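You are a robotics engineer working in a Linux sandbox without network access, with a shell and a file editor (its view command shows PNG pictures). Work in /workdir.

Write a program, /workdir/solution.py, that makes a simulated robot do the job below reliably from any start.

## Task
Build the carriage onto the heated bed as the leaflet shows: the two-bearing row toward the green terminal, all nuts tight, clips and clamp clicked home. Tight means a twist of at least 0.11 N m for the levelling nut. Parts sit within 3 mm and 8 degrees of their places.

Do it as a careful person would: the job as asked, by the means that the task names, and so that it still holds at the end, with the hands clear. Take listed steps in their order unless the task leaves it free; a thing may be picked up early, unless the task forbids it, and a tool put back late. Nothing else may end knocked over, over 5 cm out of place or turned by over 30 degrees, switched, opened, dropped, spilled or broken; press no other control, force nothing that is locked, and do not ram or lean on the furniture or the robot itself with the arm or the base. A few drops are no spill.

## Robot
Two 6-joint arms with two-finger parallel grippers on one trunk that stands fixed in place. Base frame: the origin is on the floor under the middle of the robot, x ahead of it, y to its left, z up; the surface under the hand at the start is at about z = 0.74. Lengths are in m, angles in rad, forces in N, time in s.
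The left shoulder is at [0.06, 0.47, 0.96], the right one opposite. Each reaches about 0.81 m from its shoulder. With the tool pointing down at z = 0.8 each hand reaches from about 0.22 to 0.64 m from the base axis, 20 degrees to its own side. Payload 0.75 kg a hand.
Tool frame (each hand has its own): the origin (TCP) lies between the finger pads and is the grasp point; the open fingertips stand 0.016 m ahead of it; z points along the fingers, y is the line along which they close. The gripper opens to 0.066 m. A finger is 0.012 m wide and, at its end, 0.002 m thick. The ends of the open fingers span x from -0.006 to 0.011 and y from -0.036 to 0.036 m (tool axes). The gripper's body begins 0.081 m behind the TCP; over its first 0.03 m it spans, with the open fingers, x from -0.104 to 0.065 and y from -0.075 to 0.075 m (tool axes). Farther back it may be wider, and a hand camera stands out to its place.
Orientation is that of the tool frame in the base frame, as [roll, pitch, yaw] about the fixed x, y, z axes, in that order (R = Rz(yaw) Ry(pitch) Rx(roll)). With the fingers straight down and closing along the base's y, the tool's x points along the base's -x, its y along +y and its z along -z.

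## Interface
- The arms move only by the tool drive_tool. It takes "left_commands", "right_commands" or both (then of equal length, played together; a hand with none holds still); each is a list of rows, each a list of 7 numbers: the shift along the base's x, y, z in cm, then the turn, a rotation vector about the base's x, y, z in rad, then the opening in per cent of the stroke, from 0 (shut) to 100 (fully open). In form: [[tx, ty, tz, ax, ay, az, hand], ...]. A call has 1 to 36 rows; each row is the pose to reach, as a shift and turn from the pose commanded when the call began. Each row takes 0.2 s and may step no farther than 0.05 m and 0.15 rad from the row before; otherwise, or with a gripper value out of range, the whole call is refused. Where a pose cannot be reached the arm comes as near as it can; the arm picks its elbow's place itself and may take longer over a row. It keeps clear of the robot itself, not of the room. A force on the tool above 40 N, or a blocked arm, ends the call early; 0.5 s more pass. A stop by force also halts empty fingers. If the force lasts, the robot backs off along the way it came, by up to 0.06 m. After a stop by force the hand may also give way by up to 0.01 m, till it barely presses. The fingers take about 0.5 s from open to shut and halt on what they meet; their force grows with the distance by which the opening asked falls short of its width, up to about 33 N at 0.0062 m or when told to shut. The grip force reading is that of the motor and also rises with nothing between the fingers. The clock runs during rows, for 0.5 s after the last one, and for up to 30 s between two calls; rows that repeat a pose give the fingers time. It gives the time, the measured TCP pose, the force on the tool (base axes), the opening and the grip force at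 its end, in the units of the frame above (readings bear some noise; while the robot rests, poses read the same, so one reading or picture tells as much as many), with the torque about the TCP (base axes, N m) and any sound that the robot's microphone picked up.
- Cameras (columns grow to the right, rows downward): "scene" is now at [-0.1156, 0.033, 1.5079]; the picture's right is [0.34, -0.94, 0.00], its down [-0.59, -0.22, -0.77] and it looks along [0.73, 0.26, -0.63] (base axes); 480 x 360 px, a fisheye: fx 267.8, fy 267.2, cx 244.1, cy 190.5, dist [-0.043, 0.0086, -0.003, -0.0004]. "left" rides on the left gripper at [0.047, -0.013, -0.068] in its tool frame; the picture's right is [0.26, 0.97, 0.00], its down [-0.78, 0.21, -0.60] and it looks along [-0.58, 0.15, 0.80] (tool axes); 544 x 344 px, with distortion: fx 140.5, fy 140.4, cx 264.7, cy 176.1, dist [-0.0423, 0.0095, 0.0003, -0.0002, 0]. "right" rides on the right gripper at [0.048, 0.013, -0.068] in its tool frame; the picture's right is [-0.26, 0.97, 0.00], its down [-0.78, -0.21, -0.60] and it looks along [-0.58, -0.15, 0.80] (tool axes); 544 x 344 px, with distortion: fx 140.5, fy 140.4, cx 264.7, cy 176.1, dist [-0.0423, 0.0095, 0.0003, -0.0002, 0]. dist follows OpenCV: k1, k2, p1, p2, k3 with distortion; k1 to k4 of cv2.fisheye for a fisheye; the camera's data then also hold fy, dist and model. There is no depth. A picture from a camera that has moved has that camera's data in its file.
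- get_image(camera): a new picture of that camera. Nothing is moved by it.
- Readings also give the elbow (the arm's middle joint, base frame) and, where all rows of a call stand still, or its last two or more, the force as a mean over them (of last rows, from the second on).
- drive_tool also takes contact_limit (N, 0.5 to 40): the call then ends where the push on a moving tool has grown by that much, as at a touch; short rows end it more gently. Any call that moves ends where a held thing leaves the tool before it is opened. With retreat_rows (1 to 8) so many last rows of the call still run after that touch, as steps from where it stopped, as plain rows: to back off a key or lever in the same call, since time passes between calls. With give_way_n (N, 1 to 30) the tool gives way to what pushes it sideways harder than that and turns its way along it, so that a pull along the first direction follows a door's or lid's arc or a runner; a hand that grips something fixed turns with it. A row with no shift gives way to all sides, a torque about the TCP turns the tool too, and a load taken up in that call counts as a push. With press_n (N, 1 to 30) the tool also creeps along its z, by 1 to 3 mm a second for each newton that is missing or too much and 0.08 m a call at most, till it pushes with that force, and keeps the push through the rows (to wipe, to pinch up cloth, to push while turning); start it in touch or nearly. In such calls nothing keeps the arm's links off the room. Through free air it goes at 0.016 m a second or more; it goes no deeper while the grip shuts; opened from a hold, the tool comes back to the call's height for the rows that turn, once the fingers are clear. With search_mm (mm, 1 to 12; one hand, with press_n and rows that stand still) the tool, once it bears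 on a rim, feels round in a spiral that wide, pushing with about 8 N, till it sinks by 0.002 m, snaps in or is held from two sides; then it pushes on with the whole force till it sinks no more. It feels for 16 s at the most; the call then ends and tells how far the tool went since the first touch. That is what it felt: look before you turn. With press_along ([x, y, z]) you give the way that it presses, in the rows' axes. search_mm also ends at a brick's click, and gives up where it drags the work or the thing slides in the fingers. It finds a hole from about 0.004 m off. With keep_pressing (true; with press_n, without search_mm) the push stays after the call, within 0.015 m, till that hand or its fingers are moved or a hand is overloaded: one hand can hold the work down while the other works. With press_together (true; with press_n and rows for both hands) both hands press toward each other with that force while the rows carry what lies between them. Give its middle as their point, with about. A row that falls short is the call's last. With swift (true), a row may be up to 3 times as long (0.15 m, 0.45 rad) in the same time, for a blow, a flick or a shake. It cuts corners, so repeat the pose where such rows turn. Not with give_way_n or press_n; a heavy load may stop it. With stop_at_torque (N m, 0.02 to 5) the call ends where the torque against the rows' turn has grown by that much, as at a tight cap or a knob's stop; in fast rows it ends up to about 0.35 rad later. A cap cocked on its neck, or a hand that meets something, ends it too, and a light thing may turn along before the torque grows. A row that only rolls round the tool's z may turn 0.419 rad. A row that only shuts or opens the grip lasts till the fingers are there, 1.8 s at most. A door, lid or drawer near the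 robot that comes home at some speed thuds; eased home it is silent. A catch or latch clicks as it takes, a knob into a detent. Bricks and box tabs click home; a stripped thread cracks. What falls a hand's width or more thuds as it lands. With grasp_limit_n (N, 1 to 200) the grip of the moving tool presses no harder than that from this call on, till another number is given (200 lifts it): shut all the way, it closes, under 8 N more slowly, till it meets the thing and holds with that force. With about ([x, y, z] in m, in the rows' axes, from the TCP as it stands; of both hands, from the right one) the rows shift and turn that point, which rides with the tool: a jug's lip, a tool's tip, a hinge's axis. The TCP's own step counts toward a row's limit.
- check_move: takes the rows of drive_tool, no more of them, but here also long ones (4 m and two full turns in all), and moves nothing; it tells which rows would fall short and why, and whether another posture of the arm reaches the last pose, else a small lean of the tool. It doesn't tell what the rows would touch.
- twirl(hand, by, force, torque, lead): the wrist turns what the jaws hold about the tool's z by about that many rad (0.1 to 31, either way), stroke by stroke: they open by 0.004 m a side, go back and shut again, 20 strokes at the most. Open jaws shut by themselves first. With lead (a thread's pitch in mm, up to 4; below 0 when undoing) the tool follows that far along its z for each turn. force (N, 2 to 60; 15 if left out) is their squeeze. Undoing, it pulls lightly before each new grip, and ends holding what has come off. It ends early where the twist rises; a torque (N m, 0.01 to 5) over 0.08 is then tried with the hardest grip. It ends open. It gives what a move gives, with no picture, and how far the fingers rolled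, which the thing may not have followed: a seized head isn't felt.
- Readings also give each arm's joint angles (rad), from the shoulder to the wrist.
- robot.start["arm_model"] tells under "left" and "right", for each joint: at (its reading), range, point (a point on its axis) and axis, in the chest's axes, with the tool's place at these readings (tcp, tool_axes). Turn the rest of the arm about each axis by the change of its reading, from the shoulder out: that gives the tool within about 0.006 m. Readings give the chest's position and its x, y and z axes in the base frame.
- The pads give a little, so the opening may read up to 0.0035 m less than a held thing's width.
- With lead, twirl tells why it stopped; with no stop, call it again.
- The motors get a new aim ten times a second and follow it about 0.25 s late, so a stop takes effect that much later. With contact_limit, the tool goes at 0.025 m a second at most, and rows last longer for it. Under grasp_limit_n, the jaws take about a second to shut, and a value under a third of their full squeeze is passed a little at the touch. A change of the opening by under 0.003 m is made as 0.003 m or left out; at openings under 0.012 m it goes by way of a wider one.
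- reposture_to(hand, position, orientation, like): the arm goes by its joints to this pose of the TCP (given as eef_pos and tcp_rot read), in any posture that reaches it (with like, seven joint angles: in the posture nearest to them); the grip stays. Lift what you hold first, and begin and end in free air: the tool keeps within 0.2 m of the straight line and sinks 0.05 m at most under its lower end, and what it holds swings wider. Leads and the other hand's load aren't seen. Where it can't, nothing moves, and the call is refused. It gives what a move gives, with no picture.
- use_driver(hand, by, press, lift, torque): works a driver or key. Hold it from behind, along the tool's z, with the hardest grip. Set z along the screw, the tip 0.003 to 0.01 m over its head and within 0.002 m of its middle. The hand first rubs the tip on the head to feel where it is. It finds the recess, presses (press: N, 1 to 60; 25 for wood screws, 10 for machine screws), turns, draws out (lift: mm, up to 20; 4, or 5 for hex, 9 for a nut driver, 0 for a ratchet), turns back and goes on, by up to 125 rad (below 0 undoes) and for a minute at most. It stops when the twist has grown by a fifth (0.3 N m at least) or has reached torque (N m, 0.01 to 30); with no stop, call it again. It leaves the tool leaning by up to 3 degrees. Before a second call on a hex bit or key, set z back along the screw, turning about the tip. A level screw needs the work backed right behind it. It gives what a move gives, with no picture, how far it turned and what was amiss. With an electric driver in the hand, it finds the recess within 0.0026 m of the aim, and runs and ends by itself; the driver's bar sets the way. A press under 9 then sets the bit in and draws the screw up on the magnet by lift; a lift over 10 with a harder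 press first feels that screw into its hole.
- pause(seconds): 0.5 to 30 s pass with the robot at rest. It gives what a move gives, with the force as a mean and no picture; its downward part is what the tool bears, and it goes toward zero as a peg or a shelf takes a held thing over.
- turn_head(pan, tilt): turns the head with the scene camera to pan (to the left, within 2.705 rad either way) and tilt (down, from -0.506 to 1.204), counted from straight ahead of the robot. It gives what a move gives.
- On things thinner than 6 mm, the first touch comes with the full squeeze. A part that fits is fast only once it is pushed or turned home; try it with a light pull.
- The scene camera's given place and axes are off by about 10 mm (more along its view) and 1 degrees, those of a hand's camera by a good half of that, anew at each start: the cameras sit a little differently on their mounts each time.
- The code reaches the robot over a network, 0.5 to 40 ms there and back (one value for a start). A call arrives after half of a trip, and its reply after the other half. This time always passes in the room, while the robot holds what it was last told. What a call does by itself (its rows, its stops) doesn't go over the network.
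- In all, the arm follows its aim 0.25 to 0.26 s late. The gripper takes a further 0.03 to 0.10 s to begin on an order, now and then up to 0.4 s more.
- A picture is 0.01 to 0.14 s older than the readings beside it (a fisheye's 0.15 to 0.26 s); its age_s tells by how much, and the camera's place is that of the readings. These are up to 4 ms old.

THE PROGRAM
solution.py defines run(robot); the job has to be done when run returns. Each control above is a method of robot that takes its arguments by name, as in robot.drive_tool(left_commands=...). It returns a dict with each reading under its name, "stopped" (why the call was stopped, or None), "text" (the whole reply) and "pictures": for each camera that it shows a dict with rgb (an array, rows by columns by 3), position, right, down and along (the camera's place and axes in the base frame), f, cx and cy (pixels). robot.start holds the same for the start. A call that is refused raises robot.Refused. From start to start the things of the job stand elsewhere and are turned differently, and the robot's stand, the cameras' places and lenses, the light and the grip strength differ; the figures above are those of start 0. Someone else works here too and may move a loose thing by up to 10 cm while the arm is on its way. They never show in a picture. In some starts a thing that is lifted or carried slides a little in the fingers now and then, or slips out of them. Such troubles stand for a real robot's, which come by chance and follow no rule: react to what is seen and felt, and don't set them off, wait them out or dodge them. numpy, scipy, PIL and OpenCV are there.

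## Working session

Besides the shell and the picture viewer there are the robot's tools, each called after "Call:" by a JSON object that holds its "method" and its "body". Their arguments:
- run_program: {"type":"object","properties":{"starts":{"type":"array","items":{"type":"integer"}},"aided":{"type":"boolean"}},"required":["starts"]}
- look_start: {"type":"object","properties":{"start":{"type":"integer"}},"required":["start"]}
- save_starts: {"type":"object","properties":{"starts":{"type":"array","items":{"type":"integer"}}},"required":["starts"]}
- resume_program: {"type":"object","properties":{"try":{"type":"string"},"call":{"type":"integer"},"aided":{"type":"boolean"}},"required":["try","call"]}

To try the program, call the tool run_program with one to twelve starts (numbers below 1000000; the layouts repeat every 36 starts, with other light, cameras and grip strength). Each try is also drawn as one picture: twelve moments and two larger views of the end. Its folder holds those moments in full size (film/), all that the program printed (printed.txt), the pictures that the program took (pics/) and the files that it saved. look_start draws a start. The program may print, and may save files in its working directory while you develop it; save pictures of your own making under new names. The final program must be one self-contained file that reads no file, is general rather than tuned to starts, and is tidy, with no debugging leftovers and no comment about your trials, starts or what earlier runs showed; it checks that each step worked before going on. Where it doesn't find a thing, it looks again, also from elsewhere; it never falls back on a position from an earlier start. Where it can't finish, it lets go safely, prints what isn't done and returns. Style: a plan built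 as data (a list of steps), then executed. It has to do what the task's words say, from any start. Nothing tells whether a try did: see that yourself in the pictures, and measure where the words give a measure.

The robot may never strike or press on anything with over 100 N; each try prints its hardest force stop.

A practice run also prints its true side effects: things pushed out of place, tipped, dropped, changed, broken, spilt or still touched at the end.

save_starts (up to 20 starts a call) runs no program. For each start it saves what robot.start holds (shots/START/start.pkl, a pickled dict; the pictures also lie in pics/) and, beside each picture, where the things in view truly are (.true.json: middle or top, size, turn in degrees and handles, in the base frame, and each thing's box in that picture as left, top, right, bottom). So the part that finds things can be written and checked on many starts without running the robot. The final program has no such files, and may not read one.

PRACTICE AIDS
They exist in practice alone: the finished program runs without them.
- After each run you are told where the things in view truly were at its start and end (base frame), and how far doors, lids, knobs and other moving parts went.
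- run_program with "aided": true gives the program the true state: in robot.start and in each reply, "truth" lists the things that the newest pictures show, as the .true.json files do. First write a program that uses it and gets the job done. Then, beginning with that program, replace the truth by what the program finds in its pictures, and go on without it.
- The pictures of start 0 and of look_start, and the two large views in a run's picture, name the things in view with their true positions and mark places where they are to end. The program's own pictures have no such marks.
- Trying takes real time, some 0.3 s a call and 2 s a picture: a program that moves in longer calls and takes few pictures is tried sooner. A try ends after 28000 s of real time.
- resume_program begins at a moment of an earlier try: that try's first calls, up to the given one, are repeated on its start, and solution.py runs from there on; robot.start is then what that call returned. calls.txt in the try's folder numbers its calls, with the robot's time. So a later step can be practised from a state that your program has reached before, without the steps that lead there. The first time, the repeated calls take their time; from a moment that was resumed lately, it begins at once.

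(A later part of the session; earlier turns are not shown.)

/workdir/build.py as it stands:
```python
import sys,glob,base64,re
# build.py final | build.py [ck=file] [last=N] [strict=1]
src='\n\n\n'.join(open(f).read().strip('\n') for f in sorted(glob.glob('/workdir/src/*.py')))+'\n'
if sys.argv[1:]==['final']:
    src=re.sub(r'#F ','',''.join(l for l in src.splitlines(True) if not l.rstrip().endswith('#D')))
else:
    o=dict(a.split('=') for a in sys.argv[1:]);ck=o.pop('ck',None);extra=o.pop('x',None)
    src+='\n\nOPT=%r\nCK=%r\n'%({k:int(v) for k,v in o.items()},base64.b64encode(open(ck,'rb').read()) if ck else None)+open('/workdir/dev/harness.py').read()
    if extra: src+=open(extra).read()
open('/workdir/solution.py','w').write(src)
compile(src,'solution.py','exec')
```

Call:
{"method": "run_program", "body": {"starts": [178], "aided": true}}

```text
start 178: the program ran to its end; ended at 246 s after 137 calls; force stops 0; side effects: none; picture: runs/070_start178/film.png
truly, at the start (base frame, m): heated bed middle [0.573, 0.056, 0.76], turned -90.0 degrees; carriage plate middle [0.46, 0.291, 0.762], turned -109.0 degrees; silicone spacer middle [0.309, 0.201, 0.749], turned -35.0 degrees; silicone spacer middle [0.296, 0.259, 0.749], turned -142.0 degrees; silicone spacer middle [0.634, 0.303, 0.749], turned -11.0 degrees; silicone spacer middle [0.344, -0.052, 0.749], turned -176.0 degrees; linear bearing middle [0.34, -0.143, 0.752], turned -170.0 degrees; linear bearing middle [0.379, -0.137, 0.752], turned -170.0 degrees; linear bearing middle [0.418, -0.13, 0.752], turned -170.0 degrees; levelling nut middle [0.499, -0.183, 0.748], turned -71.0 degrees; levelling nut middle [0.584, -0.209, 0.748], turned 1.0 degrees; levelling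 nut middle [0.504, -0.115, 0.748], turned -132.0 degrees; levelling nut middle [0.331, 0.009, 0.748], turned -114.0 degrees; bearing clip middle [0.396, -0.007, 0.747], turned -21.0 degrees; bearing clip middle [0.345, -0.223, 0.747], turned -131.0 degrees; bearing clip middle [0.618, -0.08, 0.747], turned -136.0 degrees
truly, at the end (base frame, m): heated bed middle [0.573, 0.056, 0.76], turned -90.0 degrees; carriage plate middle [0.46, 0.291, 0.762], turned -109.0 degrees; silicone spacer middle [0.344, -0.052, 0.749], turned -176.0 degrees; linear bearing middle [0.34, -0.143, 0.752], turned -170.0 degrees; linear bearing middle [0.379, -0.137, 0.752], turned -170.0 degrees; linear bearing middle [0.418, -0.13, 0.752], turned -170.0 degrees; levelling nut middle [0.499, -0.183, 0.748], turned -71.0 degrees; levelling nut middle [0.584, -0.209, 0.748], turned 1.0 degrees; levelling nut middle [0.504, -0.115, 0.748], turned -132.0 degrees; levelling nut middle [0.331, 0.009, 0.748], turned -114.0 degrees; bearing clip middle [0.396, -0.007, 0.747], turned -21.0 degrees; bearing clip middle [0.345, -0.223, 0.747], turned -131.0 degrees; belt clamp middle [0.384, 0.115, 0.746], turned 11.0 degrees; handled divider middle [0.69, 0.49, 0.788], turned 0.0 degrees; divider stand middle [0.69, 0.49, 0.751], turned 0.0 degrees; cloth caddy middle [0.73, 0.65, 0.76], turned -90.0 degrees
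```

```bash
cd /workdir && python3 build.py final; d=$(ls -d runs/*_start178 | tail -1); echo $d; cut -c1-330 $d/say.txt
```

```text
runs/070_start178
== 0 look over the table call 0 t 0 real 0
mat [ 0.2966 -0.197   0.74  ] 0.015773323143052676 0.9732302201070792
board rack [0.73] 0.73 [ 379.3 -132.4  744.5] 
board plate [0.85] 0.85 [454.  296.8 757.2] T[ 6 -6  5]
board bed [0.86] 0.86 [569.3  63.3 743. ] T[ 4 -7 17]
stock rack 0.91 57
stock rack 0.86 58
stock rack 0.86 88
stock nut 4 [(0.99, 585.3, -201.6, 'T[-1 -7 -1]'), (0.99, 499.9, -176.9, 'T[-1 -6 -1]'), (0.98, 503.6, -109.2, 'T[ 0 -6 -1]'), (0.97, 329.3, 12.5, 'T[ 2 -4 -1]'), (0.75, 719.9, 336.8, 'T[-216 -452   -1]')]
stock close nut 0.99 [ 585.3 -201.8  748.5] T[-1 -7 -1]
stock close nut 0.99 [ 499.5 -177.2  748.5] T[-1 -6 -1]
stock spacer 4 []
stock clip 3 [(0.99, 394.3, -3.0, 'T[ -49 -220    0]t90'), (0.99, 617.2, -72.5, 'T[ 1 -8  0]t90'), (0.97, 347.2, -219.0, 'T[-2 -4  0]t90')]
stock close clip 0.95 [ 347.  -218.5  747. ] T[-2 -5  0]t90
stock clamp 1 [(0.94, 380.4, 119.8, 'T[ 4 -5  0]t90'), (0.94, 379.7, 119.7, 'T[ 4 -5  0]t90')]
stock spacer 4 []
stock close spacer 0.46 [281.  250.  747.5] T[15  9  1]
stock close spacer 0.43 [281.7  82.5 747.5] T[ 27 118   1]
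stock close spacer 0.5 [720.1 338.5 747.5] T[-86 -35   1]
stock close spacer 0.22 [287.4 287.5 749. ] T[  9 -29   0]
stock close spacer 0.58 [279.8 232.9 747.5] T[16 26  1]
stock close spacer 0.0 [628.8 529.8 749. ] T[   5 -227    0]
stock close spacer 0.0 [638.6 549.  749. ] T[  -5 -246    0]
stock close spacer 0.51 [623.4 504.8 747.5] 
stock close spacer 0.0 [607.7 527.3 749. ] 
stock close spacer 0.0 [604.7 526.4 749. ] 
stock close spacer 0.53 [622.4 507.6 747.5] 
stock close spacer 0.57 [619.2 508.5 747.5] 
== 1 draw the bed within reach call 137 t 246 real 265
END call 137 t 246 real 265
```

```bash
cd /workdir; ls; diff solution.py old/solution_069.py && echo same; wc -l solution.py src/*; cat src/b_pictures.py
```

```text
build.py
dev
lay.py
old
pics
runs
shots
solution.py
src
src_bak1
src_bak2
src_bak3
src_bak4
src_bak5
src_bak6
src_bak7
src_bak8
start0
tl.py
same
  2097 solution.py
   144 src/a_geometry.py
   292 src/b_pictures.py
   379 src/c_parts.py
   263 src/d_arm.py
   395 src/e_bench.py
   657 src/f_job.py
  4227 total
# ---------------------------------------------------------------- pictures

MAT_SIZE = np.array([0.38, 0.58])
GRID_STEP, GRID_MARGIN = 0.05, 0.0046
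MAT_COLOUR = np.array([78.0, 114.0, 84.0])


def is_mat(rgb):
    r, g, b = np.moveaxis(rgb + 1, -1, 0)
    return (g > 1.18 * r) & (g > 1.14 * b)


def is_wood(rgb):
    r, g, b = np.moveaxis(rgb, -1, 0)
    return (r > 1.05 * g) & (r < 1.6 * g) & (g > 1.25 * b) & (r > 120)


def is_table(rgb):
    return is_mat(rgb) | is_wood(rgb)


def given_pose(picture):
    u, _, v = np.linalg.svd(np.array([picture[k] for k in ("right", "down", "along")], float).T)
    return Pose(picture["position"], u @ v)


class Shot:
    """A picture with its lens and the camera's pose."""

    def __init__(self, picture, pose=None, joints=None):
        self.raw = np.asarray(picture["rgb"], np.uint8)
        self.rgb = self.raw.astype(np.float32)
        self.pose = pose or given_pose(picture)
        self.joints = joints
        self.fisheye = picture["model"] == "fisheye"
        self.f = np.array([picture["f"], picture["fy"]], float)
        self.c = np.array([picture["cx"], picture["cy"]], float) - 0.5
        self.dist = np.array(picture["dist"], float)
        self.size = np.array(self.raw.shape[1::-1])
        self.hidden = np.zeros(self.raw.shape[:2], bool)

    def project(self, points, pose=None):
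        pose = pose or self.pose
        c = (points - pose.p) @ pose.R
        n = np.clip(c[..., :2] / np.maximum(c[..., 2:], 1e-4), -4, 4)
        k, r2 = self.dist, (n * n).sum(-1, keepdims=True) + 1e-12
        if self.fisheye:
            a = np.arctan(np.sqrt(r2))
            n = n * a * (1 + k[0] * a ** 2 + k[1] * a ** 4 + k[2] * a ** 6 + k[3] * a ** 8) / np.sqrt(r2)
        else:
            p = k[[3, 2]]
            n = n * (1 + k[0] * r2 + k[1] * r2 ** 2 + 2 * (n * p).sum(-1, keepdims=True)) + p * r2
        return n * self.f + self.c

    def inside(self, uv, margin=2):
        return ((uv > margin) & (uv < self.size - 1 - margin)).all(-1)

    def hide(self, points):
        """Mark what a convex body covers."""
        points = points[((points - self.pose.p) @ self.pose.R)[:, 2] > 0.004]
        if len(points):
            mask, hull = self.hidden.astype(np.uint8), cv2.convexHull(np.round(self.project(points)).astype(np.int32))
            self.hidden = cv2.polylines(cv2.fillConvexPoly(mask, hull, 1), [hull], True, 1, 5) > 0

    def covered(self, bodies):
        """A copy in which these convex bodies are marked."""
        shot = copy(self)
        for points in bodies:
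            shot.hide(points)
        return shot

    def without(self, bodies):
        """A copy in which these convex bodies are marked and painted over."""
        shot = self.covered(bodies)
        shot.rgb = np.where((shot.hidden & ~self.hidden)[..., None], MAT_COLOUR.astype(np.float32), self.rgb)
        return shot

    def shows(self, points):
        uv = self.project(points)
        u, v = np.moveaxis(np.clip(np.round(uv), 0, self.size - 1).astype(int), -1, 0)
        return self.inside(uv) & ~self.hidden[v, u] & ((points - self.pose.p) @ self.pose.R[:, 2] > 0.01)

    @staticmethod
    def sample(image, uv):
        flat_uv = uv.reshape(-1, 2).astype(np.float32)
        count = len(flat_uv)
        padded = np.zeros((count // 512 + 1, 512, 2), np.float32)
        padded.reshape(-1, 2)[:count] = flat_uv
        out = cv2.remap(image, padded, None, cv2.INTER_LINEAR, borderMode=cv2.BORDER_REPLICATE)
        return out.reshape((-1,) + image.shape[2:])[:count].reshape(uv.shape[:-1] + image.shape[2:])

    def profiles(self, image, ends, reach, along=8):
        """Mean profiles of an image across short pieces of line, (n, 2, 3), from their left to their right."""
        share = (np.arange(along)[:, None] + 0.5) / along
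        uv = self.project(ends[:, :1] + share * (ends[:, 1:] - ends[:, :1]))
        way = uv[:, -1] - uv[:, 0]
        normal = way[:, ::-1] * [-1, 1] / (norm(way)[:, None] + 1e-9)
        offsets = np.arange(-reach - 3, reach + 3.01, 0.5)
        spots = uv[:, :, None] + normal[:, None, None] * offsets[:, None]
        return self.sample(image, spots).mean(1), offsets, normal

    def balance(self, mat):
        """Scale the colours so that the mat has its reference colour; False if it is hardly seen."""
        x, y = np.meshgrid(np.arange(0.02, 0.37, 0.006), np.arange(0.02, 0.57, 0.006))
        uv = self.project(mat @ np.c_[x.ravel(), y.ravel(), 0 * x.ravel()])
        uv = uv[self.inside(uv)]
        raw = self.raw.astype(np.float32)
        colours = self.sample(cv2.GaussianBlur(raw, (0, 0), 1.5), uv)
        r, g, b = colours.T
        green = colours[(g > 1.08 * r) & (g > 1.05 * b) & (g > 35) & (g < 2.4 * r) & (b > 0.55 * r)]
        if len(green) < 60:
            return False
        gain = (MAT_COLOUR / np.median(green, 0)).astype(np.float32)
        glare = np.clip((raw - 235) / 15, 0, 1) * (raw.min(2, keepdims=True) > 90)
        self.rgb = raw * (gain + (gain.max() - gain) * glare)
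        clipped_orange = np.clip((raw[..., 0] - 240) / 12, 0, 1) * np.clip((195 - raw[..., 1]) / 15, 0, 1)
        self.rgb[..., 0] += clipped_orange * np.maximum(1.7 * self.rgb[..., 1] - self.rgb[..., 0], 0)
        return True

    def mat_mask(self):
        smooth = cv2.GaussianBlur(self.rgb, (0, 0), 1.2) / MAT_COLOUR.astype(np.float32) + 0.02
        r, g, b = smooth.transpose(2, 0, 1)
        return (np.abs(r / g - 1) < 0.16) & (np.abs(b / g - 1) < 0.14) & (g > 0.5) & (g < 1.6)


def peaks(response, offsets):
    """Sub-pixel offset, height and index of each row's peak, and whether it is a true peak."""
    rows = np.arange(len(response))
    j = 6 + np.argmax(response[:, 6:-6], 1)
    a, b, c = response[rows, j - 1], response[rows, j], response[rows, j + 1]
    shift = 0.25 * (a - c) / np.minimum(a - 2 * b + c, -1e-9)
    return offsets[j] + np.clip(shift, -0.25, 0.25), b, j, (b >= a) & (b >= c)


def pieces(a, b, length):
    """The line from a to b cut into pieces of about that length, as (n, 2, 3)."""
    points = np.linspace(a, b, max(1, int(round(norm(np.subtract(b, a)) / length))) + 1)
    return np.stack([points[:-1], points[1:]], 1)


def outline(corners, length):
    return np.concatenate([pieces(a, b, length) for a, b in zip(corners, np.roll(corners, -1, 0))])


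class Marks:
    """Where pieces of a model's lines were found in one picture."""

    def __init__(self, shot, points, world, offset, normal, weight=1.0):
        self.shot, self.points, self.normal = shot, points, normal
        self.weight = np.broadcast_to(weight, offset.shape)
        self.uv = shot.project(world) + offset[:, None] * normal

    def errors(self, pose, camera=None):
        miss = self.shot.project(pose @ self.points, camera) - self.uv
        return (miss * self.normal).sum(1) * self.weight


def solve(errors, x, spread, scale, rounds=6):
    """Robust Gauss-Newton; x has a prior of that spread around zero."""
    x = np.array(x, float)
    for _ in range(rounds):
        r = errors(x)
        J = np.stack([(errors(x + 1e-5 * e) - r) / 1e-5 for e in np.eye(len(x))], 1)
        w = 1 / (1 + (r / scale) ** 2) / scale ** 2
        H = J.T @ (J * w[:, None]) + np.diag(1 / np.square(spread))
        step = np.linalg.solve(H, -J.T @ (r * w) - x / np.square(spread))
        x += step
        if np.abs(step).max() < 1e-5:
            break
    return x


# ---------------------------------------------------------------- the mat as a gauge for the arms

MAT_BORDER = outline(np.array([[0, 0, 0], [1, 0, 0], [1, 1, 0], [0, 1, 0]]) * [*MAT_SIZE, 0], 0.02)
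MAT_GRID = np.concatenate(
    [pieces((x, 0.0171, 0), (x, 0.5671, 0), 0.025) for x in GRID_MARGIN + GRID_STEP * np.arange(1, 8)]
    + [pieces((0.0171, y, 0), (0.3671, y, 0), 0.025) for y in GRID_MARGIN + GRID_STEP * np.arange(1, 12)])


def in_view(shot, pose, ends, farthest, shortest=5):
    world = pose @ ends
    uv = shot.project(world)
    keep = (shot.inside(uv, 4).all(1) & (norm(world.mean(1) - shot.pose.p) < farthest)
            & (norm(uv[:, 1] - uv[:, 0]) > shortest))
    return ends[keep], world[keep]


def border_marks(shot, mat, reach):
    """The mat's edge against the wooden table."""
    ends, world = in_view(shot, mat, MAT_BORDER, 0.45, 3)
    colours, offsets, normal = shot.profiles(shot.rgb, world, reach)
    response = gaussian_filter1d(colours[..., 0], 1.5, order=1)
    response *= np.roll(is_mat(colours) & (colours[..., 1] > 50), 6, 1) * np.roll(is_wood(colours), -5, 1)
    offset, height, _, found = peaks(response, offsets)
    k = found & (height > 4)
    return Marks(shot, ends[k].mean(1), world[k].mean(1), offset[k], normal[k], 0.4)


def grid_marks(shot, mat, reach):
    """The faint lines printed on the mat."""
    if not hasattr(shot, "ridges"):
        clear = cv2.erode(shot.mat_mask().astype(np.uint8), np.ones((5, 5))).astype(np.float32)
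        level = np.log(shot.rgb.sum(2) + 10)
        around = cv2.GaussianBlur(level * clear, (0, 0), 3.5) / (cv2.GaussianBlur(clear, (0, 0), 3.5) + 1e-6)
        shot.ridges = np.dstack([(level - around) * clear, clear]).astype(np.float16)
    ends, world = in_view(shot, mat, MAT_GRID, 0.26, 8)
    both, offsets, normal = shot.profiles(shot.ridges.astype(np.float32), world, reach, 24)
    offset, height, j, found = peaks(gaussian_filter1d(both[..., 0], 1.8), offsets)
    clear = np.take_along_axis(both[..., 1], j[:, None] + np.arange(-4, 5), 1).min(1) > 0.75
    k = found & clear & (height > 0.005)
    return Marks(shot, ends[k].mean(1), world[k].mean(1), offset[k], normal[k], np.minimum(height[k] / 0.02, 1))


def find_mat(shot):
    """The mat's pose from a scene picture, to a centimetre or two, or None."""
    step = 0.004
    x, y = np.meshgrid(np.arange(0.1, 0.9, step), np.arange(-0.6, 0.6, step), indexing="ij")
    r, g, b = np.moveaxis(shot.sample(shot.rgb, shot.project(np.dstack([x, y, 0 * x + TABLE]))), 2, 0)
    green = ((g > 1.12 * r) & (g > 1.08 * b) & (g > 35)).astype(np.float32)
    best = (0.2, None)
    size = np.round(MAT_SIZE / step).astype(int)
    for yaw in np.radians(np.arange(-12, 13, 2)):
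        turn = cv2.getRotationMatrix2D((green.shape[1] / 2, green.shape[0] / 2), -np.degrees(yaw), 1)
        turned = cv2.warpAffine(green, turn, green.shape[::-1])
        fill = cv2.matchTemplate(turned, np.ones(size, np.float32), cv2.TM_CCORR) / size.prod()
        if fill.max() > best[0]:
            rows, cols = np.nonzero(fill > 0.997 * fill.max())
            col, row = cv2.invertAffineTransform(turn) @ [cols.mean(), rows.mean(), 1]
            best = (fill.max(), flat(0.1 + (row - 0.5) * step, -0.6 + (col - 0.5) * step, yaw))
    return best[1]


class Calibration:
    """An arm's joint offsets, its sag, its stand's lean and its camera's seat on the hand."""

    SPREAD = np.r_[0.02, 0.01, 0.01, 0.05, 0.05, 0.05, [0.008] * 3, 0.005, 0.005, 0.012,
                   0.005, 0.005, [0.002] * 3, 0.003, 0.003]

    def __init__(self, side, picture, tool):
        self.side, self.nominal = side, tool.inv() @ given_pose(picture)
        self.set(np.zeros(len(self.SPREAD)))

    def set(self, x):
        self.x = x
        self.mount = Pose(self.nominal.p + self.nominal.R @ x[9:12], self.nominal.R @ rot_of(x[6:9]))
        self.stand = Pose().turned([x[12], x[13], 0], SHOULDER[self.side]).shifted(x[14:17])

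    def offsets(self, q):
        load = np.sin([q[1] + 0.2, q[1] + q[2]])
        return self.x[:6] + [0, self.x[17] * load[0], self.x[18] * load[1], 0, 0, 0]

    def tool(self, joints):
        return self.stand @ forward(self.side, joints + self.offsets(joints))

    def camera(self, joints):
        return self.tool(joints) @ self.mount

    def joints_for(self, pose):
        q = inverse(self.side, self.stand.inv() @ pose)
        return None if q is None else q - self.offsets(q)


def calibrate(rigs, shots, rough_mat, reaches=(45, 25, 12, 6, 5, 3, 2, 2)):
    """Fit the arms' calibrations and the mat's pose to the mat's lines; gives the mat and the share that fits."""
    spread = np.concatenate([rig.SPREAD for rig in rigs] + [[0.03, 0.03, 0.05]])

    def unpack(x):
        for rig, part in zip(rigs, np.split(x[:-3], len(rigs))):
            rig.set(part)
        return flat(*(rough_mat.p[:2] + x[-3:-1]), rough_mat.yaw + x[-1])

    def errors(x):
        mat = unpack(x)
        return np.concatenate([m.errors(mat, rig.camera(m.shot.joints)) for rig, m in marks])

    x = np.concatenate([rig.x for rig in rigs] + [np.zeros(3)])
    for reach in reaches:
        mat, marks = unpack(x), []
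        for rig in rigs:
            for shot in shots[rig.side]:
                shot.pose = rig.camera(shot.joints)
                if reach > 10:
                    shot.balance(mat)
                marks.append((rig, border_marks(shot, mat, reach)))
                if reach < 6:
                    marks.append((rig, grid_marks(shot, mat, reach)))
        x = solve(errors, x, spread, max(0.25, reach / 10), 4)
    good = np.abs(errors(x)) < 0.5
    return unpack(x), good.mean() if good.sum() > 200 else 0.0
```

```bash
cd /workdir; cat src/c_parts.py
```

```text
# ---------------------------------------------------------------- shapes of the small parts

def prism(section, low, high, axis=2, tone=1.0):
    """Faces (corners in mm, tone) of an anticlockwise section drawn out along an axis."""
    rings = [np.roll(np.c_[section, np.full(len(section), z)], axis + 1, 1) for z in (low, high)]
    sides = [np.array([rings[0][i - 1], rings[0][i], rings[1][i], rings[1][i - 1]]) for i in range(len(section))]
    return [(face, tone) for face in [rings[0][::-1], rings[1]] + sides]


def disc(radius, count=16):
    a = np.arange(count) * 2 * np.pi / count
    return radius * np.c_[np.cos(a), np.sin(a)]


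def rectangle(x0, x1, y0, y1):
    return np.array([[x0, y0], [x1, y0], [x1, y1], [x0, y1]], float)


def cloud(faces, step=3.0):
    """Points (m) along the faces' edges and diagonals."""
    lines = [(a, b) for face, _ in faces for i, a in enumerate(face) for b in (face[i - 1], face.mean(0))]
    points = np.concatenate([np.linspace(a, b, int(norm(b - a) / step) + 2) for a, b in lines])
    return points[np.unique(np.round(points / step * 1.5), axis=0, return_index=True)[1]] / 1000


def redness(rgb):
    return rgb[..., 0] - 1.35 * rgb[..., 1]


def tealness(rgb):
    r, g, b = np.moveaxis(rgb, -1, 0)
    return np.min([(g + b) / 2 - 1.45 * r, 4 * g - 3.6 * b, 10 * b - 5.6 * g], 0)


def yellowness(rgb):
    r, g, b = np.moveaxis(rgb, -1, 0)
    return np.minimum(r, 3 * g - 2 * r) - 1.5 * b


def greyness(rgb):
    r, g, b = np.moveaxis(rgb, -1, 0)
    return 4 * np.minimum(b - 0.76 * g, r - 0.84 * g)


class Kind:
    """A kind of small part: its faces and colour, and the ways it can lie on the table."""

    def __init__(self, name, count, colour, faces, marks, rests):
        self.name, self.count, self.colour = name, count, colour
        self.points = cloud(faces)
        self.radius = norm(self.points).max()
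        self.rests = [Pose(-(self.points @ R[2]).min() * UP, R) for R in map(rot_of, rests)]
        self.layers = np.r_[np.zeros(len(faces)), np.ones(len(marks))]
        faces, tones = zip(*(faces + marks))
        self.corners = np.concatenate(faces) / 1000
        self.splits = np.cumsum([len(face) for face in faces])[:-1]
        self.middles = np.array([face.mean(0) for face in faces]) / 1000
        normals = np.array([np.cross(face, np.roll(face, -1, 0)).sum(0) for face in faces])
        self.normals = normals / norm(normals)[:, None]
        matte = np.c_[np.ones(len(faces)), self.normals] * np.c_[list(tones)]
        shades = np.eye(len(faces)) if colour is greyness else matte
        self.paints = np.pad(np.c_[np.ones(len(faces)), shades], ((1, 0), (0, 0))).astype(np.float32)

    def draw(self, shot, pose, corner, size, fine=4):
        """The part in a window of a picture: per pixel its cover, then the terms of its shading."""
        rays = self.middles - pose.inv() @ shot.pose.p
        uv = np.round(((shot.project(pose @ self.corners) - corner + 0.5) * fine - 0.5) * 16).astype(np.int32)
        outlines = np.split(uv, self.splits)
        labels = np.zeros((size[1] * fine, size[0] * fine), np.uint8)
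        for i in np.argsort(self.layers - norm(rays)):
            if rays[i] @ self.normals[i] < 0:
                cv2.fillPoly(labels, [outlines[i]], int(i) + 1, cv2.LINE_8, 4)
        return cv2.resize(self.paints.take(labels, 0), tuple(size), interpolation=cv2.INTER_AREA)

    def fit(self, shots, pose, motions, stages=((2.0, 0.008), (1.2, 0.005), (0.7, 0.003), (0.7, 0.003))):
        """Move the pose until the drawn part matches the pictures; gives it and the agreement, 0 to 1."""
        x = np.zeros(len(motions))
        for blur, margin in stages:
            windows = [Window(self, shot, nudged(pose, x @ motions), blur, margin) for shot in shots]
            windows = [window for window in windows if window.shown > 0.3]
            if not windows:
                return pose, 0.0

            def errors(x):
                return np.concatenate([w.errors(nudged(pose, x @ motions)) for w in windows])

            steps = 0.0005 * blur / (norm(motions[:, :3]) + self.radius * norm(motions[:, 3:]))
            J = np.stack([(errors(x + e) - errors(x - e)) / 2 for e in np.diag(steps)], 1) / steps
            change = np.linalg.solve(J.T @ J + 0.002 * np.eye(len(x)), -J.T @ errors(x) - 0.002 * x)
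            x = x + np.clip(change, -4 * steps, 4 * steps)
        pose = nudged(pose, x @ motions)
        return pose, np.median([w.agreement(pose) for w in windows])


QUARTER = np.pi / 2
CLIP_SECTION = np.array([[14.5, -12], [14.5, 12], [-14.5, 12], [-14.5, -12], [-13, -12], [-11, -10], [-11, 8],
                         [11, 8], [11, -10], [13, -12]])
SPACER = Kind("spacer", 4, redness, prism(disc(7.5), -9, 9), prism(disc(2.75, 8), -9, 9, tone=0.1)[:2],
              [(0, 0, 0), (0, QUARTER, 0)])
NUT = Kind("nut", 4, redness, prism(disc(7), -8.5, -1.5) + prism(disc(18.9, 24), -1.5, 8.5),
           prism(disc(4, 8), -8.5, 8.5, tone=0.0)[:2], [(0, 0, 0), (0, QUARTER, 0), (0, np.pi, 0)])
BEARING = Kind("bearing", 3, greyness, prism(disc(7.5), -22.5, 22.5, 0), prism(disc(6, 8), -22.5, 22.5, 0, 0.0)[:2],
               [(0, 0, 0), (0, QUARTER, 0)])
CLIP = Kind("clip", 3, tealness, prism(CLIP_SECTION, -7, 7, 0), [],
            [(0, QUARTER, 0), (0, 0, 0), (0, np.pi, 0), (QUARTER, 0, 0)])
CLAMP = Kind("clamp", 1, yellowness, prism(rectangle(-15, 15, -6, 6), -9, 9),
             prism(rectangle(-9, 9, -3.5, 3.5), -9, 0, tone=0.4)[:1]
             + prism(rectangle(-15, 15, -1.5, 1.5), 0, 9, tone=0.4)[1:2]
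             + prism(rectangle(-1.5, 1.5, 2, 9), -15, 15, 0, 0.4)[:2],
             [(QUARTER, 0, 0), (0, 0, 0), (0, np.pi, 0), (0, QUARTER, 0)])
KINDS = [NUT, SPACER, CLIP, CLAMP, BEARING]


# ---------------------------------------------------------------- finding the small parts

def blurred(image, sigma):
    return cv2.GaussianBlur(image.astype(np.float32), (0, 0), sigma).reshape(image.shape)


class Window:
    """The surroundings of a part in one picture, to be compared with drawings of it."""

    def __init__(self, kind, shot, pose, blur, margin):
        uv = shot.project(pose @ kind.corners)
        margin = int(margin * shot.f[0] / norm(pose.p - shot.pose.p) + 3)
        self.kind, self.shot, self.blur = kind, shot, blur
        self.corner = np.clip(np.floor(uv.min(0)) - margin, 0, shot.size - 4).astype(int)
        end = np.clip(np.ceil(uv.max(0)) + margin + 1, self.corner + 4, shot.size).astype(int)
        self.size, cut = end - self.corner, np.s_[self.corner[1]:end[1], self.corner[0]:end[0]]
        hull = cv2.convexHull(np.round(uv - self.corner).astype(np.int32))
        inner = cv2.fillConvexPoly(np.zeros(self.size[::-1], np.uint8), hull, 1)
        score = kind.colour(shot.rgb[cut])
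        if kind is BEARING:
            self.image, around, seen = shot.rgb[cut], cv2.erode(1 - inner, np.ones((3, 3))), ~shot.hidden[cut]
        else:
            self.image, around = score[..., None], cv2.dilate(score, np.ones((3, 3))) < 0
            seen = ~shot.hidden[cut] | (cv2.erode(score, np.ones((3, 3))) > 12)
        weight = [blurred(around[..., None] * a, 2) + 1e-3 * blurred(around[..., None] * a, 9) for a in (self.image, 1)]
        self.back = weight[0] / (weight[1] + 1e-9)
        self.shown = (seen * inner).sum() / max(cv2.contourArea(hull), inner.sum(), 1)
        self.used = (seen & (cv2.polylines(inner, [hull], True, 1, 2 * margin) > 0))[..., None]
        self.energy = (self.compare(self.back) ** 2).sum()
        self.scale = np.sqrt(self.energy + 20 * self.used.sum() + 1)

    def compare(self, drawn):
        return blurred((np.maximum(drawn, 0) - np.maximum(self.image, 0)) * self.used, self.blur).ravel()

    def errors(self, pose):
        drawn = blurred(self.kind.draw(self.shot, pose, self.corner, self.size), 0.7 if self.kind is BEARING else 1.0)
        behind = (1 - drawn[..., :1]) * self.back
        used = self.used[..., 0] & (drawn[..., 0] > 0.3)
        A = drawn[used, 1:].astype(float)
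        shading = np.linalg.solve(A.T @ A + 0.5 * np.eye(A.shape[1]), A.T @ (self.image - behind)[used])
        return self.compare(drawn[..., 1:] @ shading + behind) / self.scale

    def agreement(self, pose):
        """The share of the picture that the drawing explains; a bearing takes any shade but the table's."""
        unexplained = self.energy / self.scale ** 2
        share = (unexplained - (self.errors(pose) ** 2).sum()) / max(unexplained, 0.7)
        if self.kind is BEARING:
            cover = self.kind.draw(self.shot, pose, self.corner, self.size)[..., 0] * self.used[..., 0]
            share *= min(1, cover[~is_table(self.image)].sum() / (0.65 * cover.sum() + 1e-9))
        return share


def clearest(shots, point, radius, count, farthest=0.3):
    """The nearest pictures that show a ball round the point."""
    ball = point + radius * np.r_[np.eye(3), -np.eye(3)[:2], np.zeros((1, 3))]
    near = [s for s in shots if norm(s.pose.p - point) < farthest and s.shows(ball).all()]
    return sorted(near, key=lambda s: norm(s.pose.p - point))[:count]


def sliding(kind, pose):
    """The motions that show in a part which lies on something level."""
    spins = kind in (SPACER, NUT) and abs(pose.R[2, 2]) > 0.9 or kind is BEARING and abs(pose.R[2, 0]) > 0.9
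    return leeway(0.01, 0, 0, 0 if spins else 0.3)


def best_first(fits):
    return sorted(fits, key=lambda fit: -fit[1])


def recognise(kind, shots, spot, rests):
    """The best fitting pose of a part that lies near a spot, and its fit."""
    shots, tried = clearest(shots, spot + rests[0].p, 0.7 * kind.radius, 4), [(Pose(spot) @ rests[0], 0.0)]
    for _ in range(2 * bool(shots)):
        for rest in rests:
            turns = 1 if len(sliding(kind, rest)) == 2 else 16
            centred = rest.shifted(-(rest @ kind.points).mean(0) * [1, 1, 0])
            poses = [Pose(spot, rot_z(a)) @ centred for a in np.arange(turns) * 2 * np.pi / turns]
            windows = [Window(kind, s, poses[0], 1.5, 0.012) for s in shots]
            poses.sort(key=lambda pose: -sum(w.agreement(pose) for w in windows))
            tried += [kind.fit(shots, pose, sliding(kind, rest)) for pose in poses[:3]]
        tried = best_first(kind.fit(shots, pose, sliding(kind, pose)) for pose, _ in best_first(tried)[:3])
        if not 0.5 < tried[0][1] < 0.93:
            break
        spot = np.r_[(tried[0][0] @ kind.points).mean(0)[:2], spot[2]]
    return tried[0]


class Map:
    """A grid over the table, for pictures laid flat on a level plane."""

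    STEP = 0.002
    X, Y = np.meshgrid(np.arange(0.16, 0.84, STEP), np.arange(-0.56, 0.56, STEP), indexing="ij")
    XY = np.dstack([X, Y])

    @staticmethod
    def mosaic(shots, z, farthest=0.3):
        """Each cell's median colour over the pictures that show it; the mat's colour where none does."""
        points = np.dstack([Map.XY, 0 * Map.X + z])
        layers = np.full((len(shots), *points.shape), 999, np.int16)
        for shot, layer in zip(shots, layers):
            near = norm(points - shot.pose.p) < np.minimum(farthest, 2.2 * (shot.pose.p[2] - z))
            near[near] = shot.shows(points[near])
            layer[near] = shot.sample(shot.rgb, shot.project(points[near])).round()
        layers.sort(0)
        count = (layers < 999).sum(0)[None]
        middle = sum(np.take_along_axis(layers, i, 0)[0] for i in ((count - 1) // 2, count // 2)) / 2
        return np.where(count[0] > 0, middle, MAT_COLOUR).astype(np.float32), count[0, ..., 0] > 0


GRID = np.dstack([Map.XY, 0 * Map.X + TABLE])


def at(layer, points):
    i, j = np.moveaxis(np.clip(np.round(cells(points)), 0, np.array(Map.X.shape) - 1).astype(int), -1, 0)
    return layer[i, j]


def cells(points):
    return (points[..., :2] - Map.XY[0, 0]) / Map.STEP


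def find_parts(kind, shots, mosaic, floor, region, rests):
    """Poses and fits of what looks like parts of a kind in a region of the map; best first."""
    blobs = blurred(np.clip(kind.colour(mosaic), 0, 30), 0.55 * kind.radius / Map.STEP) * region
    found = []
    for _ in range(kind.count + 8):
        if blobs.max() < (12 if kind is NUT else 1.5):
            break
        spot = np.dstack([Map.XY, floor]).reshape(-1, 3)[np.argmax(blobs)]
        blobs[norm(Map.XY - spot[:2]) < 1.5 * kind.radius] = 0
        found.append(recognise(kind, shots, spot, rests))
    return best_first(found)


def gleam(shots, pose):
    """How much brighter than its flanks the ridge of a lying bearing shows, all along it."""
    ridges, axis = [0, 0], pose.R[:, 0]
    for shot in clearest(shots, pose.p, 0.015, 4):
        across = np.cross(axis, shot.pose.p - pose.p)
        points = np.linspace(-0.008, 0.008, 17)[:, None] * across / norm(across)
        points = points + np.linspace(-0.018, 0.018, 7)[:, None, None] * axis
        white = shot.sample(shot.rgb, shot.project(pose.p + points)).min(2)
        flanks = np.maximum(np.minimum.accumulate(white, 1), np.minimum.accumulate(white[:, ::-1], 1)[:, ::-1])
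        ridges.append(np.sort((white - flanks).max(1))[1])
    return sorted(ridges)[-2]


def find_gleaming(shots, spots):
    """Poses and gleams of bearings that lie near these spots, on things of their own colour; best first."""
    found = []
    for spot in spots:
        pose, fit = recognise(BEARING, shots, spot, BEARING.rests[:1])
        if fit > 0.75 and gleam(shots, pose) > 60:
            near, propped = clearest(shots, pose.p, 0.015, 4), pose
            for _ in range(3):
                propped, better = BEARING.fit(near, propped, leeway(0.01, 0.01, 0, 0.3))
            pose, fit = (propped, better) if propped.p[2] > pose.p[2] + 0.003 else (pose, fit)
            found += [(pose, gleam(shots, pose))] if fit > 0.8 else []
    return best_first(found)


# ---------------------------------------------------------------- the bed, the plate and the bearings' rack

SCREWS = np.array([[-0.07, -0.07, 0], [0.07, -0.07, 0], [0.07, 0.07, 0], [-0.07, 0.07, 0]])
CRADLES = np.array([[-0.03, 0.03, 0], [0.03, 0.03, 0], [0, -0.03, 0]])
TERMINAL = rectangle(-15, 15, 70, 82)
H_OUTLINE = np.array([[57, -47.5], [57, -83], [83, -83], [83, 83], [57, 83], [57, 47.5]])
CROSS_OUTLINE = np.array([[10, -11], [10, -4], [26, -4], [26, 4], [10, 4], [10, 11]])


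def greenness(rgb):
    r, g, b = np.moveaxis(rgb, -1, 0)
    return np.minimum(g - 1.7 * b, g - 1.5 * r)


def lightness(rgb):
    return np.clip(greyness(rgb) / 20, 0, 1) * np.clip((rgb[..., 1] - 85) / 25, 0, 1)


def darkness(rgb):
    return np.clip(greyness(rgb) / 8 + 0.5, 0, 1) * np.clip((115 - rgb[..., 1]) / 25, 0, 1)


class Board:
    """A flat thing: patches (outline in mm, colour test, weight) to find it by, and an outline to fit it by."""

    def __init__(self, name, top, patches, corners):
        self.name, self.top, self.patches, self.count = name, top, patches, 1
        self.edges = outline(np.c_[corners, np.zeros(len(corners))] / 1000, 0.012)

    def locate(self, mosaic, region):
        """The best matching place in a mosaic, or None."""
        tests = {test: test(mosaic).clip(0, 1).astype(np.float32) for _, test, _ in self.patches}
        best, half = (None, 0.0), 68
        for yaw in np.radians(np.arange(0, 360, 4)):
            stencils = {test: np.zeros((2 * half + 1,) * 2, np.float32) for test in tests}
            for corners, test, weight in self.patches:
                patch = (corners @ rot_z(yaw)[:2, :2].T / 1000 / Map.STEP + half)[:, ::-1]
                cv2.fillPoly(stencils[test], [np.round(patch * 16).astype(np.int32)], weight, cv2.LINE_8, 4)
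            total = sum(stencil.clip(0).sum() for stencil in stencils.values())
            fit = sum(cv2.filter2D(tests[t], -1, stencils[t], borderType=cv2.BORDER_CONSTANT) for t in tests)
            fit = fit * region / total
            if fit.max() > best[1]:
                best = (flat(*Map.XY.reshape(-1, 2)[np.argmax(fit)], yaw, self.top), fit.max())
        return best[0]

    def marks(self, shot, pose, reach):
        """Where the picture shows the edges that face away from the camera or lie right under it."""
        ends, world = in_view(shot, pose, self.edges, 0.26, 3)
        outward = np.cross(world[:, 1] - world[:, 0], pose.R[:, 2])
        facing = ((shot.pose.p - world[:, 0]) * outward).sum(1) / norm(outward) / norm(shot.pose.p - world[:, 0])
        keep = shot.shows(world).all(1)
        ends, world, facing = ends[keep], world[keep], facing[keep]
        colours, offsets, normal = shot.profiles(shot.rgb, world, reach)
        response = norm(gaussian_filter1d(np.sqrt(colours + 10), 1.5, axis=1, order=1))
        inner, outer = np.roll(colours, 5, 1), np.roll(colours, -5, 1)
        response *= lightness(inner) > 0.1 if self is PLATE else ~is_table(inner) & is_table(outer)
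        offset, height, _, found = peaks(response, offsets)
        weight = np.minimum(height / 0.6, 1) * np.where(facing < 0.1, 1, 0.25)
        k = found & (height > 0.2)
        return Marks(shot, ends[k].mean(1), world[k].mean(1), offset[k], normal[k], weight[k]), ends[k]

    def shown(self, shots, pose):
        """How many pieces of its edges the pictures show, along its x and along its y."""
        views = [(shot, *in_view(shot, pose, self.edges, 0.26, 3)) for shot in shots]
        return sum(ways_of(ends[shot.shows(world).all(1)]) for shot, ends, world in views)

    def fit(self, shots, pose, motions, fewest=0):
        """Move the pose until the edges match the pictures; gives it and the share of those in view that do.

        The poorer of the two directions counts, unless it has too few pieces in view.
        """
        def errors(x):
            return np.concatenate([m.errors(nudged(pose, x @ motions)) for m in marks])

        x = np.zeros(len(motions))
        for reach in (16, 9, 4, 2):
            marks, ends = zip(*(self.marks(shot, nudged(pose, x @ motions), reach) for shot in shots))
            if sum(map(len, ends)) < 8:
                return pose, 0.0
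            x = solve(errors, x, np.ones(len(x)), max(0.3, reach / 8), 4)
        found, matching = nudged(pose, x @ motions), np.concatenate(ends)[np.abs(errors(x)) < 0.6]
        self.last = marks  #D
        shown = self.shown(shots, found)
        return found, min((ways_of(matching) / np.maximum(shown, 4))[shown >= fewest], default=0.0)


def ways_of(ends):
    """How many pieces of line run along x and how many along y."""
    return (ends[:, 0, :2] != ends[:, 1, :2]).sum(0)


PLATE_OUTLINE = np.r_[H_OUTLINE, -H_OUTLINE]
CRADLE_OUTLINES = [np.r_[CROSS_OUTLINE, -CROSS_OUTLINE] + 1000 * c[:2] for c in CRADLES]
BED = Board("bed", TABLE + 0.003,
            [(rectangle(-96, 96, -96, 96), darkness, -1), (rectangle(-90, 90, -90, 90), darkness, 1),
             (TERMINAL, greenness, 10)],
            rectangle(-90, 90, -90, 90))
PLATE = Board("plate", TABLE + 0.0172,
              [(rectangle(-89, 89, -89, 89), lightness, -0.5), (PLATE_OUTLINE, lightness, 1)]
              + [(c, lightness, -2) for c in CRADLE_OUTLINES] + [(c, darkness, 4) for c in CRADLE_OUTLINES],
              PLATE_OUTLINE)
RACK = Board("rack", TABLE + 0.0045,
             [(rectangle(-68, 68, -34, 34), lightness, -1), (rectangle(-56, 56, -20, 20), lightness, 1)]
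             + [(rectangle(x - 7, x + 7, -22, 22), lightness, 1) for x in (-40, 0, 40)],
             rectangle(-56, 56, -20, 20))
```

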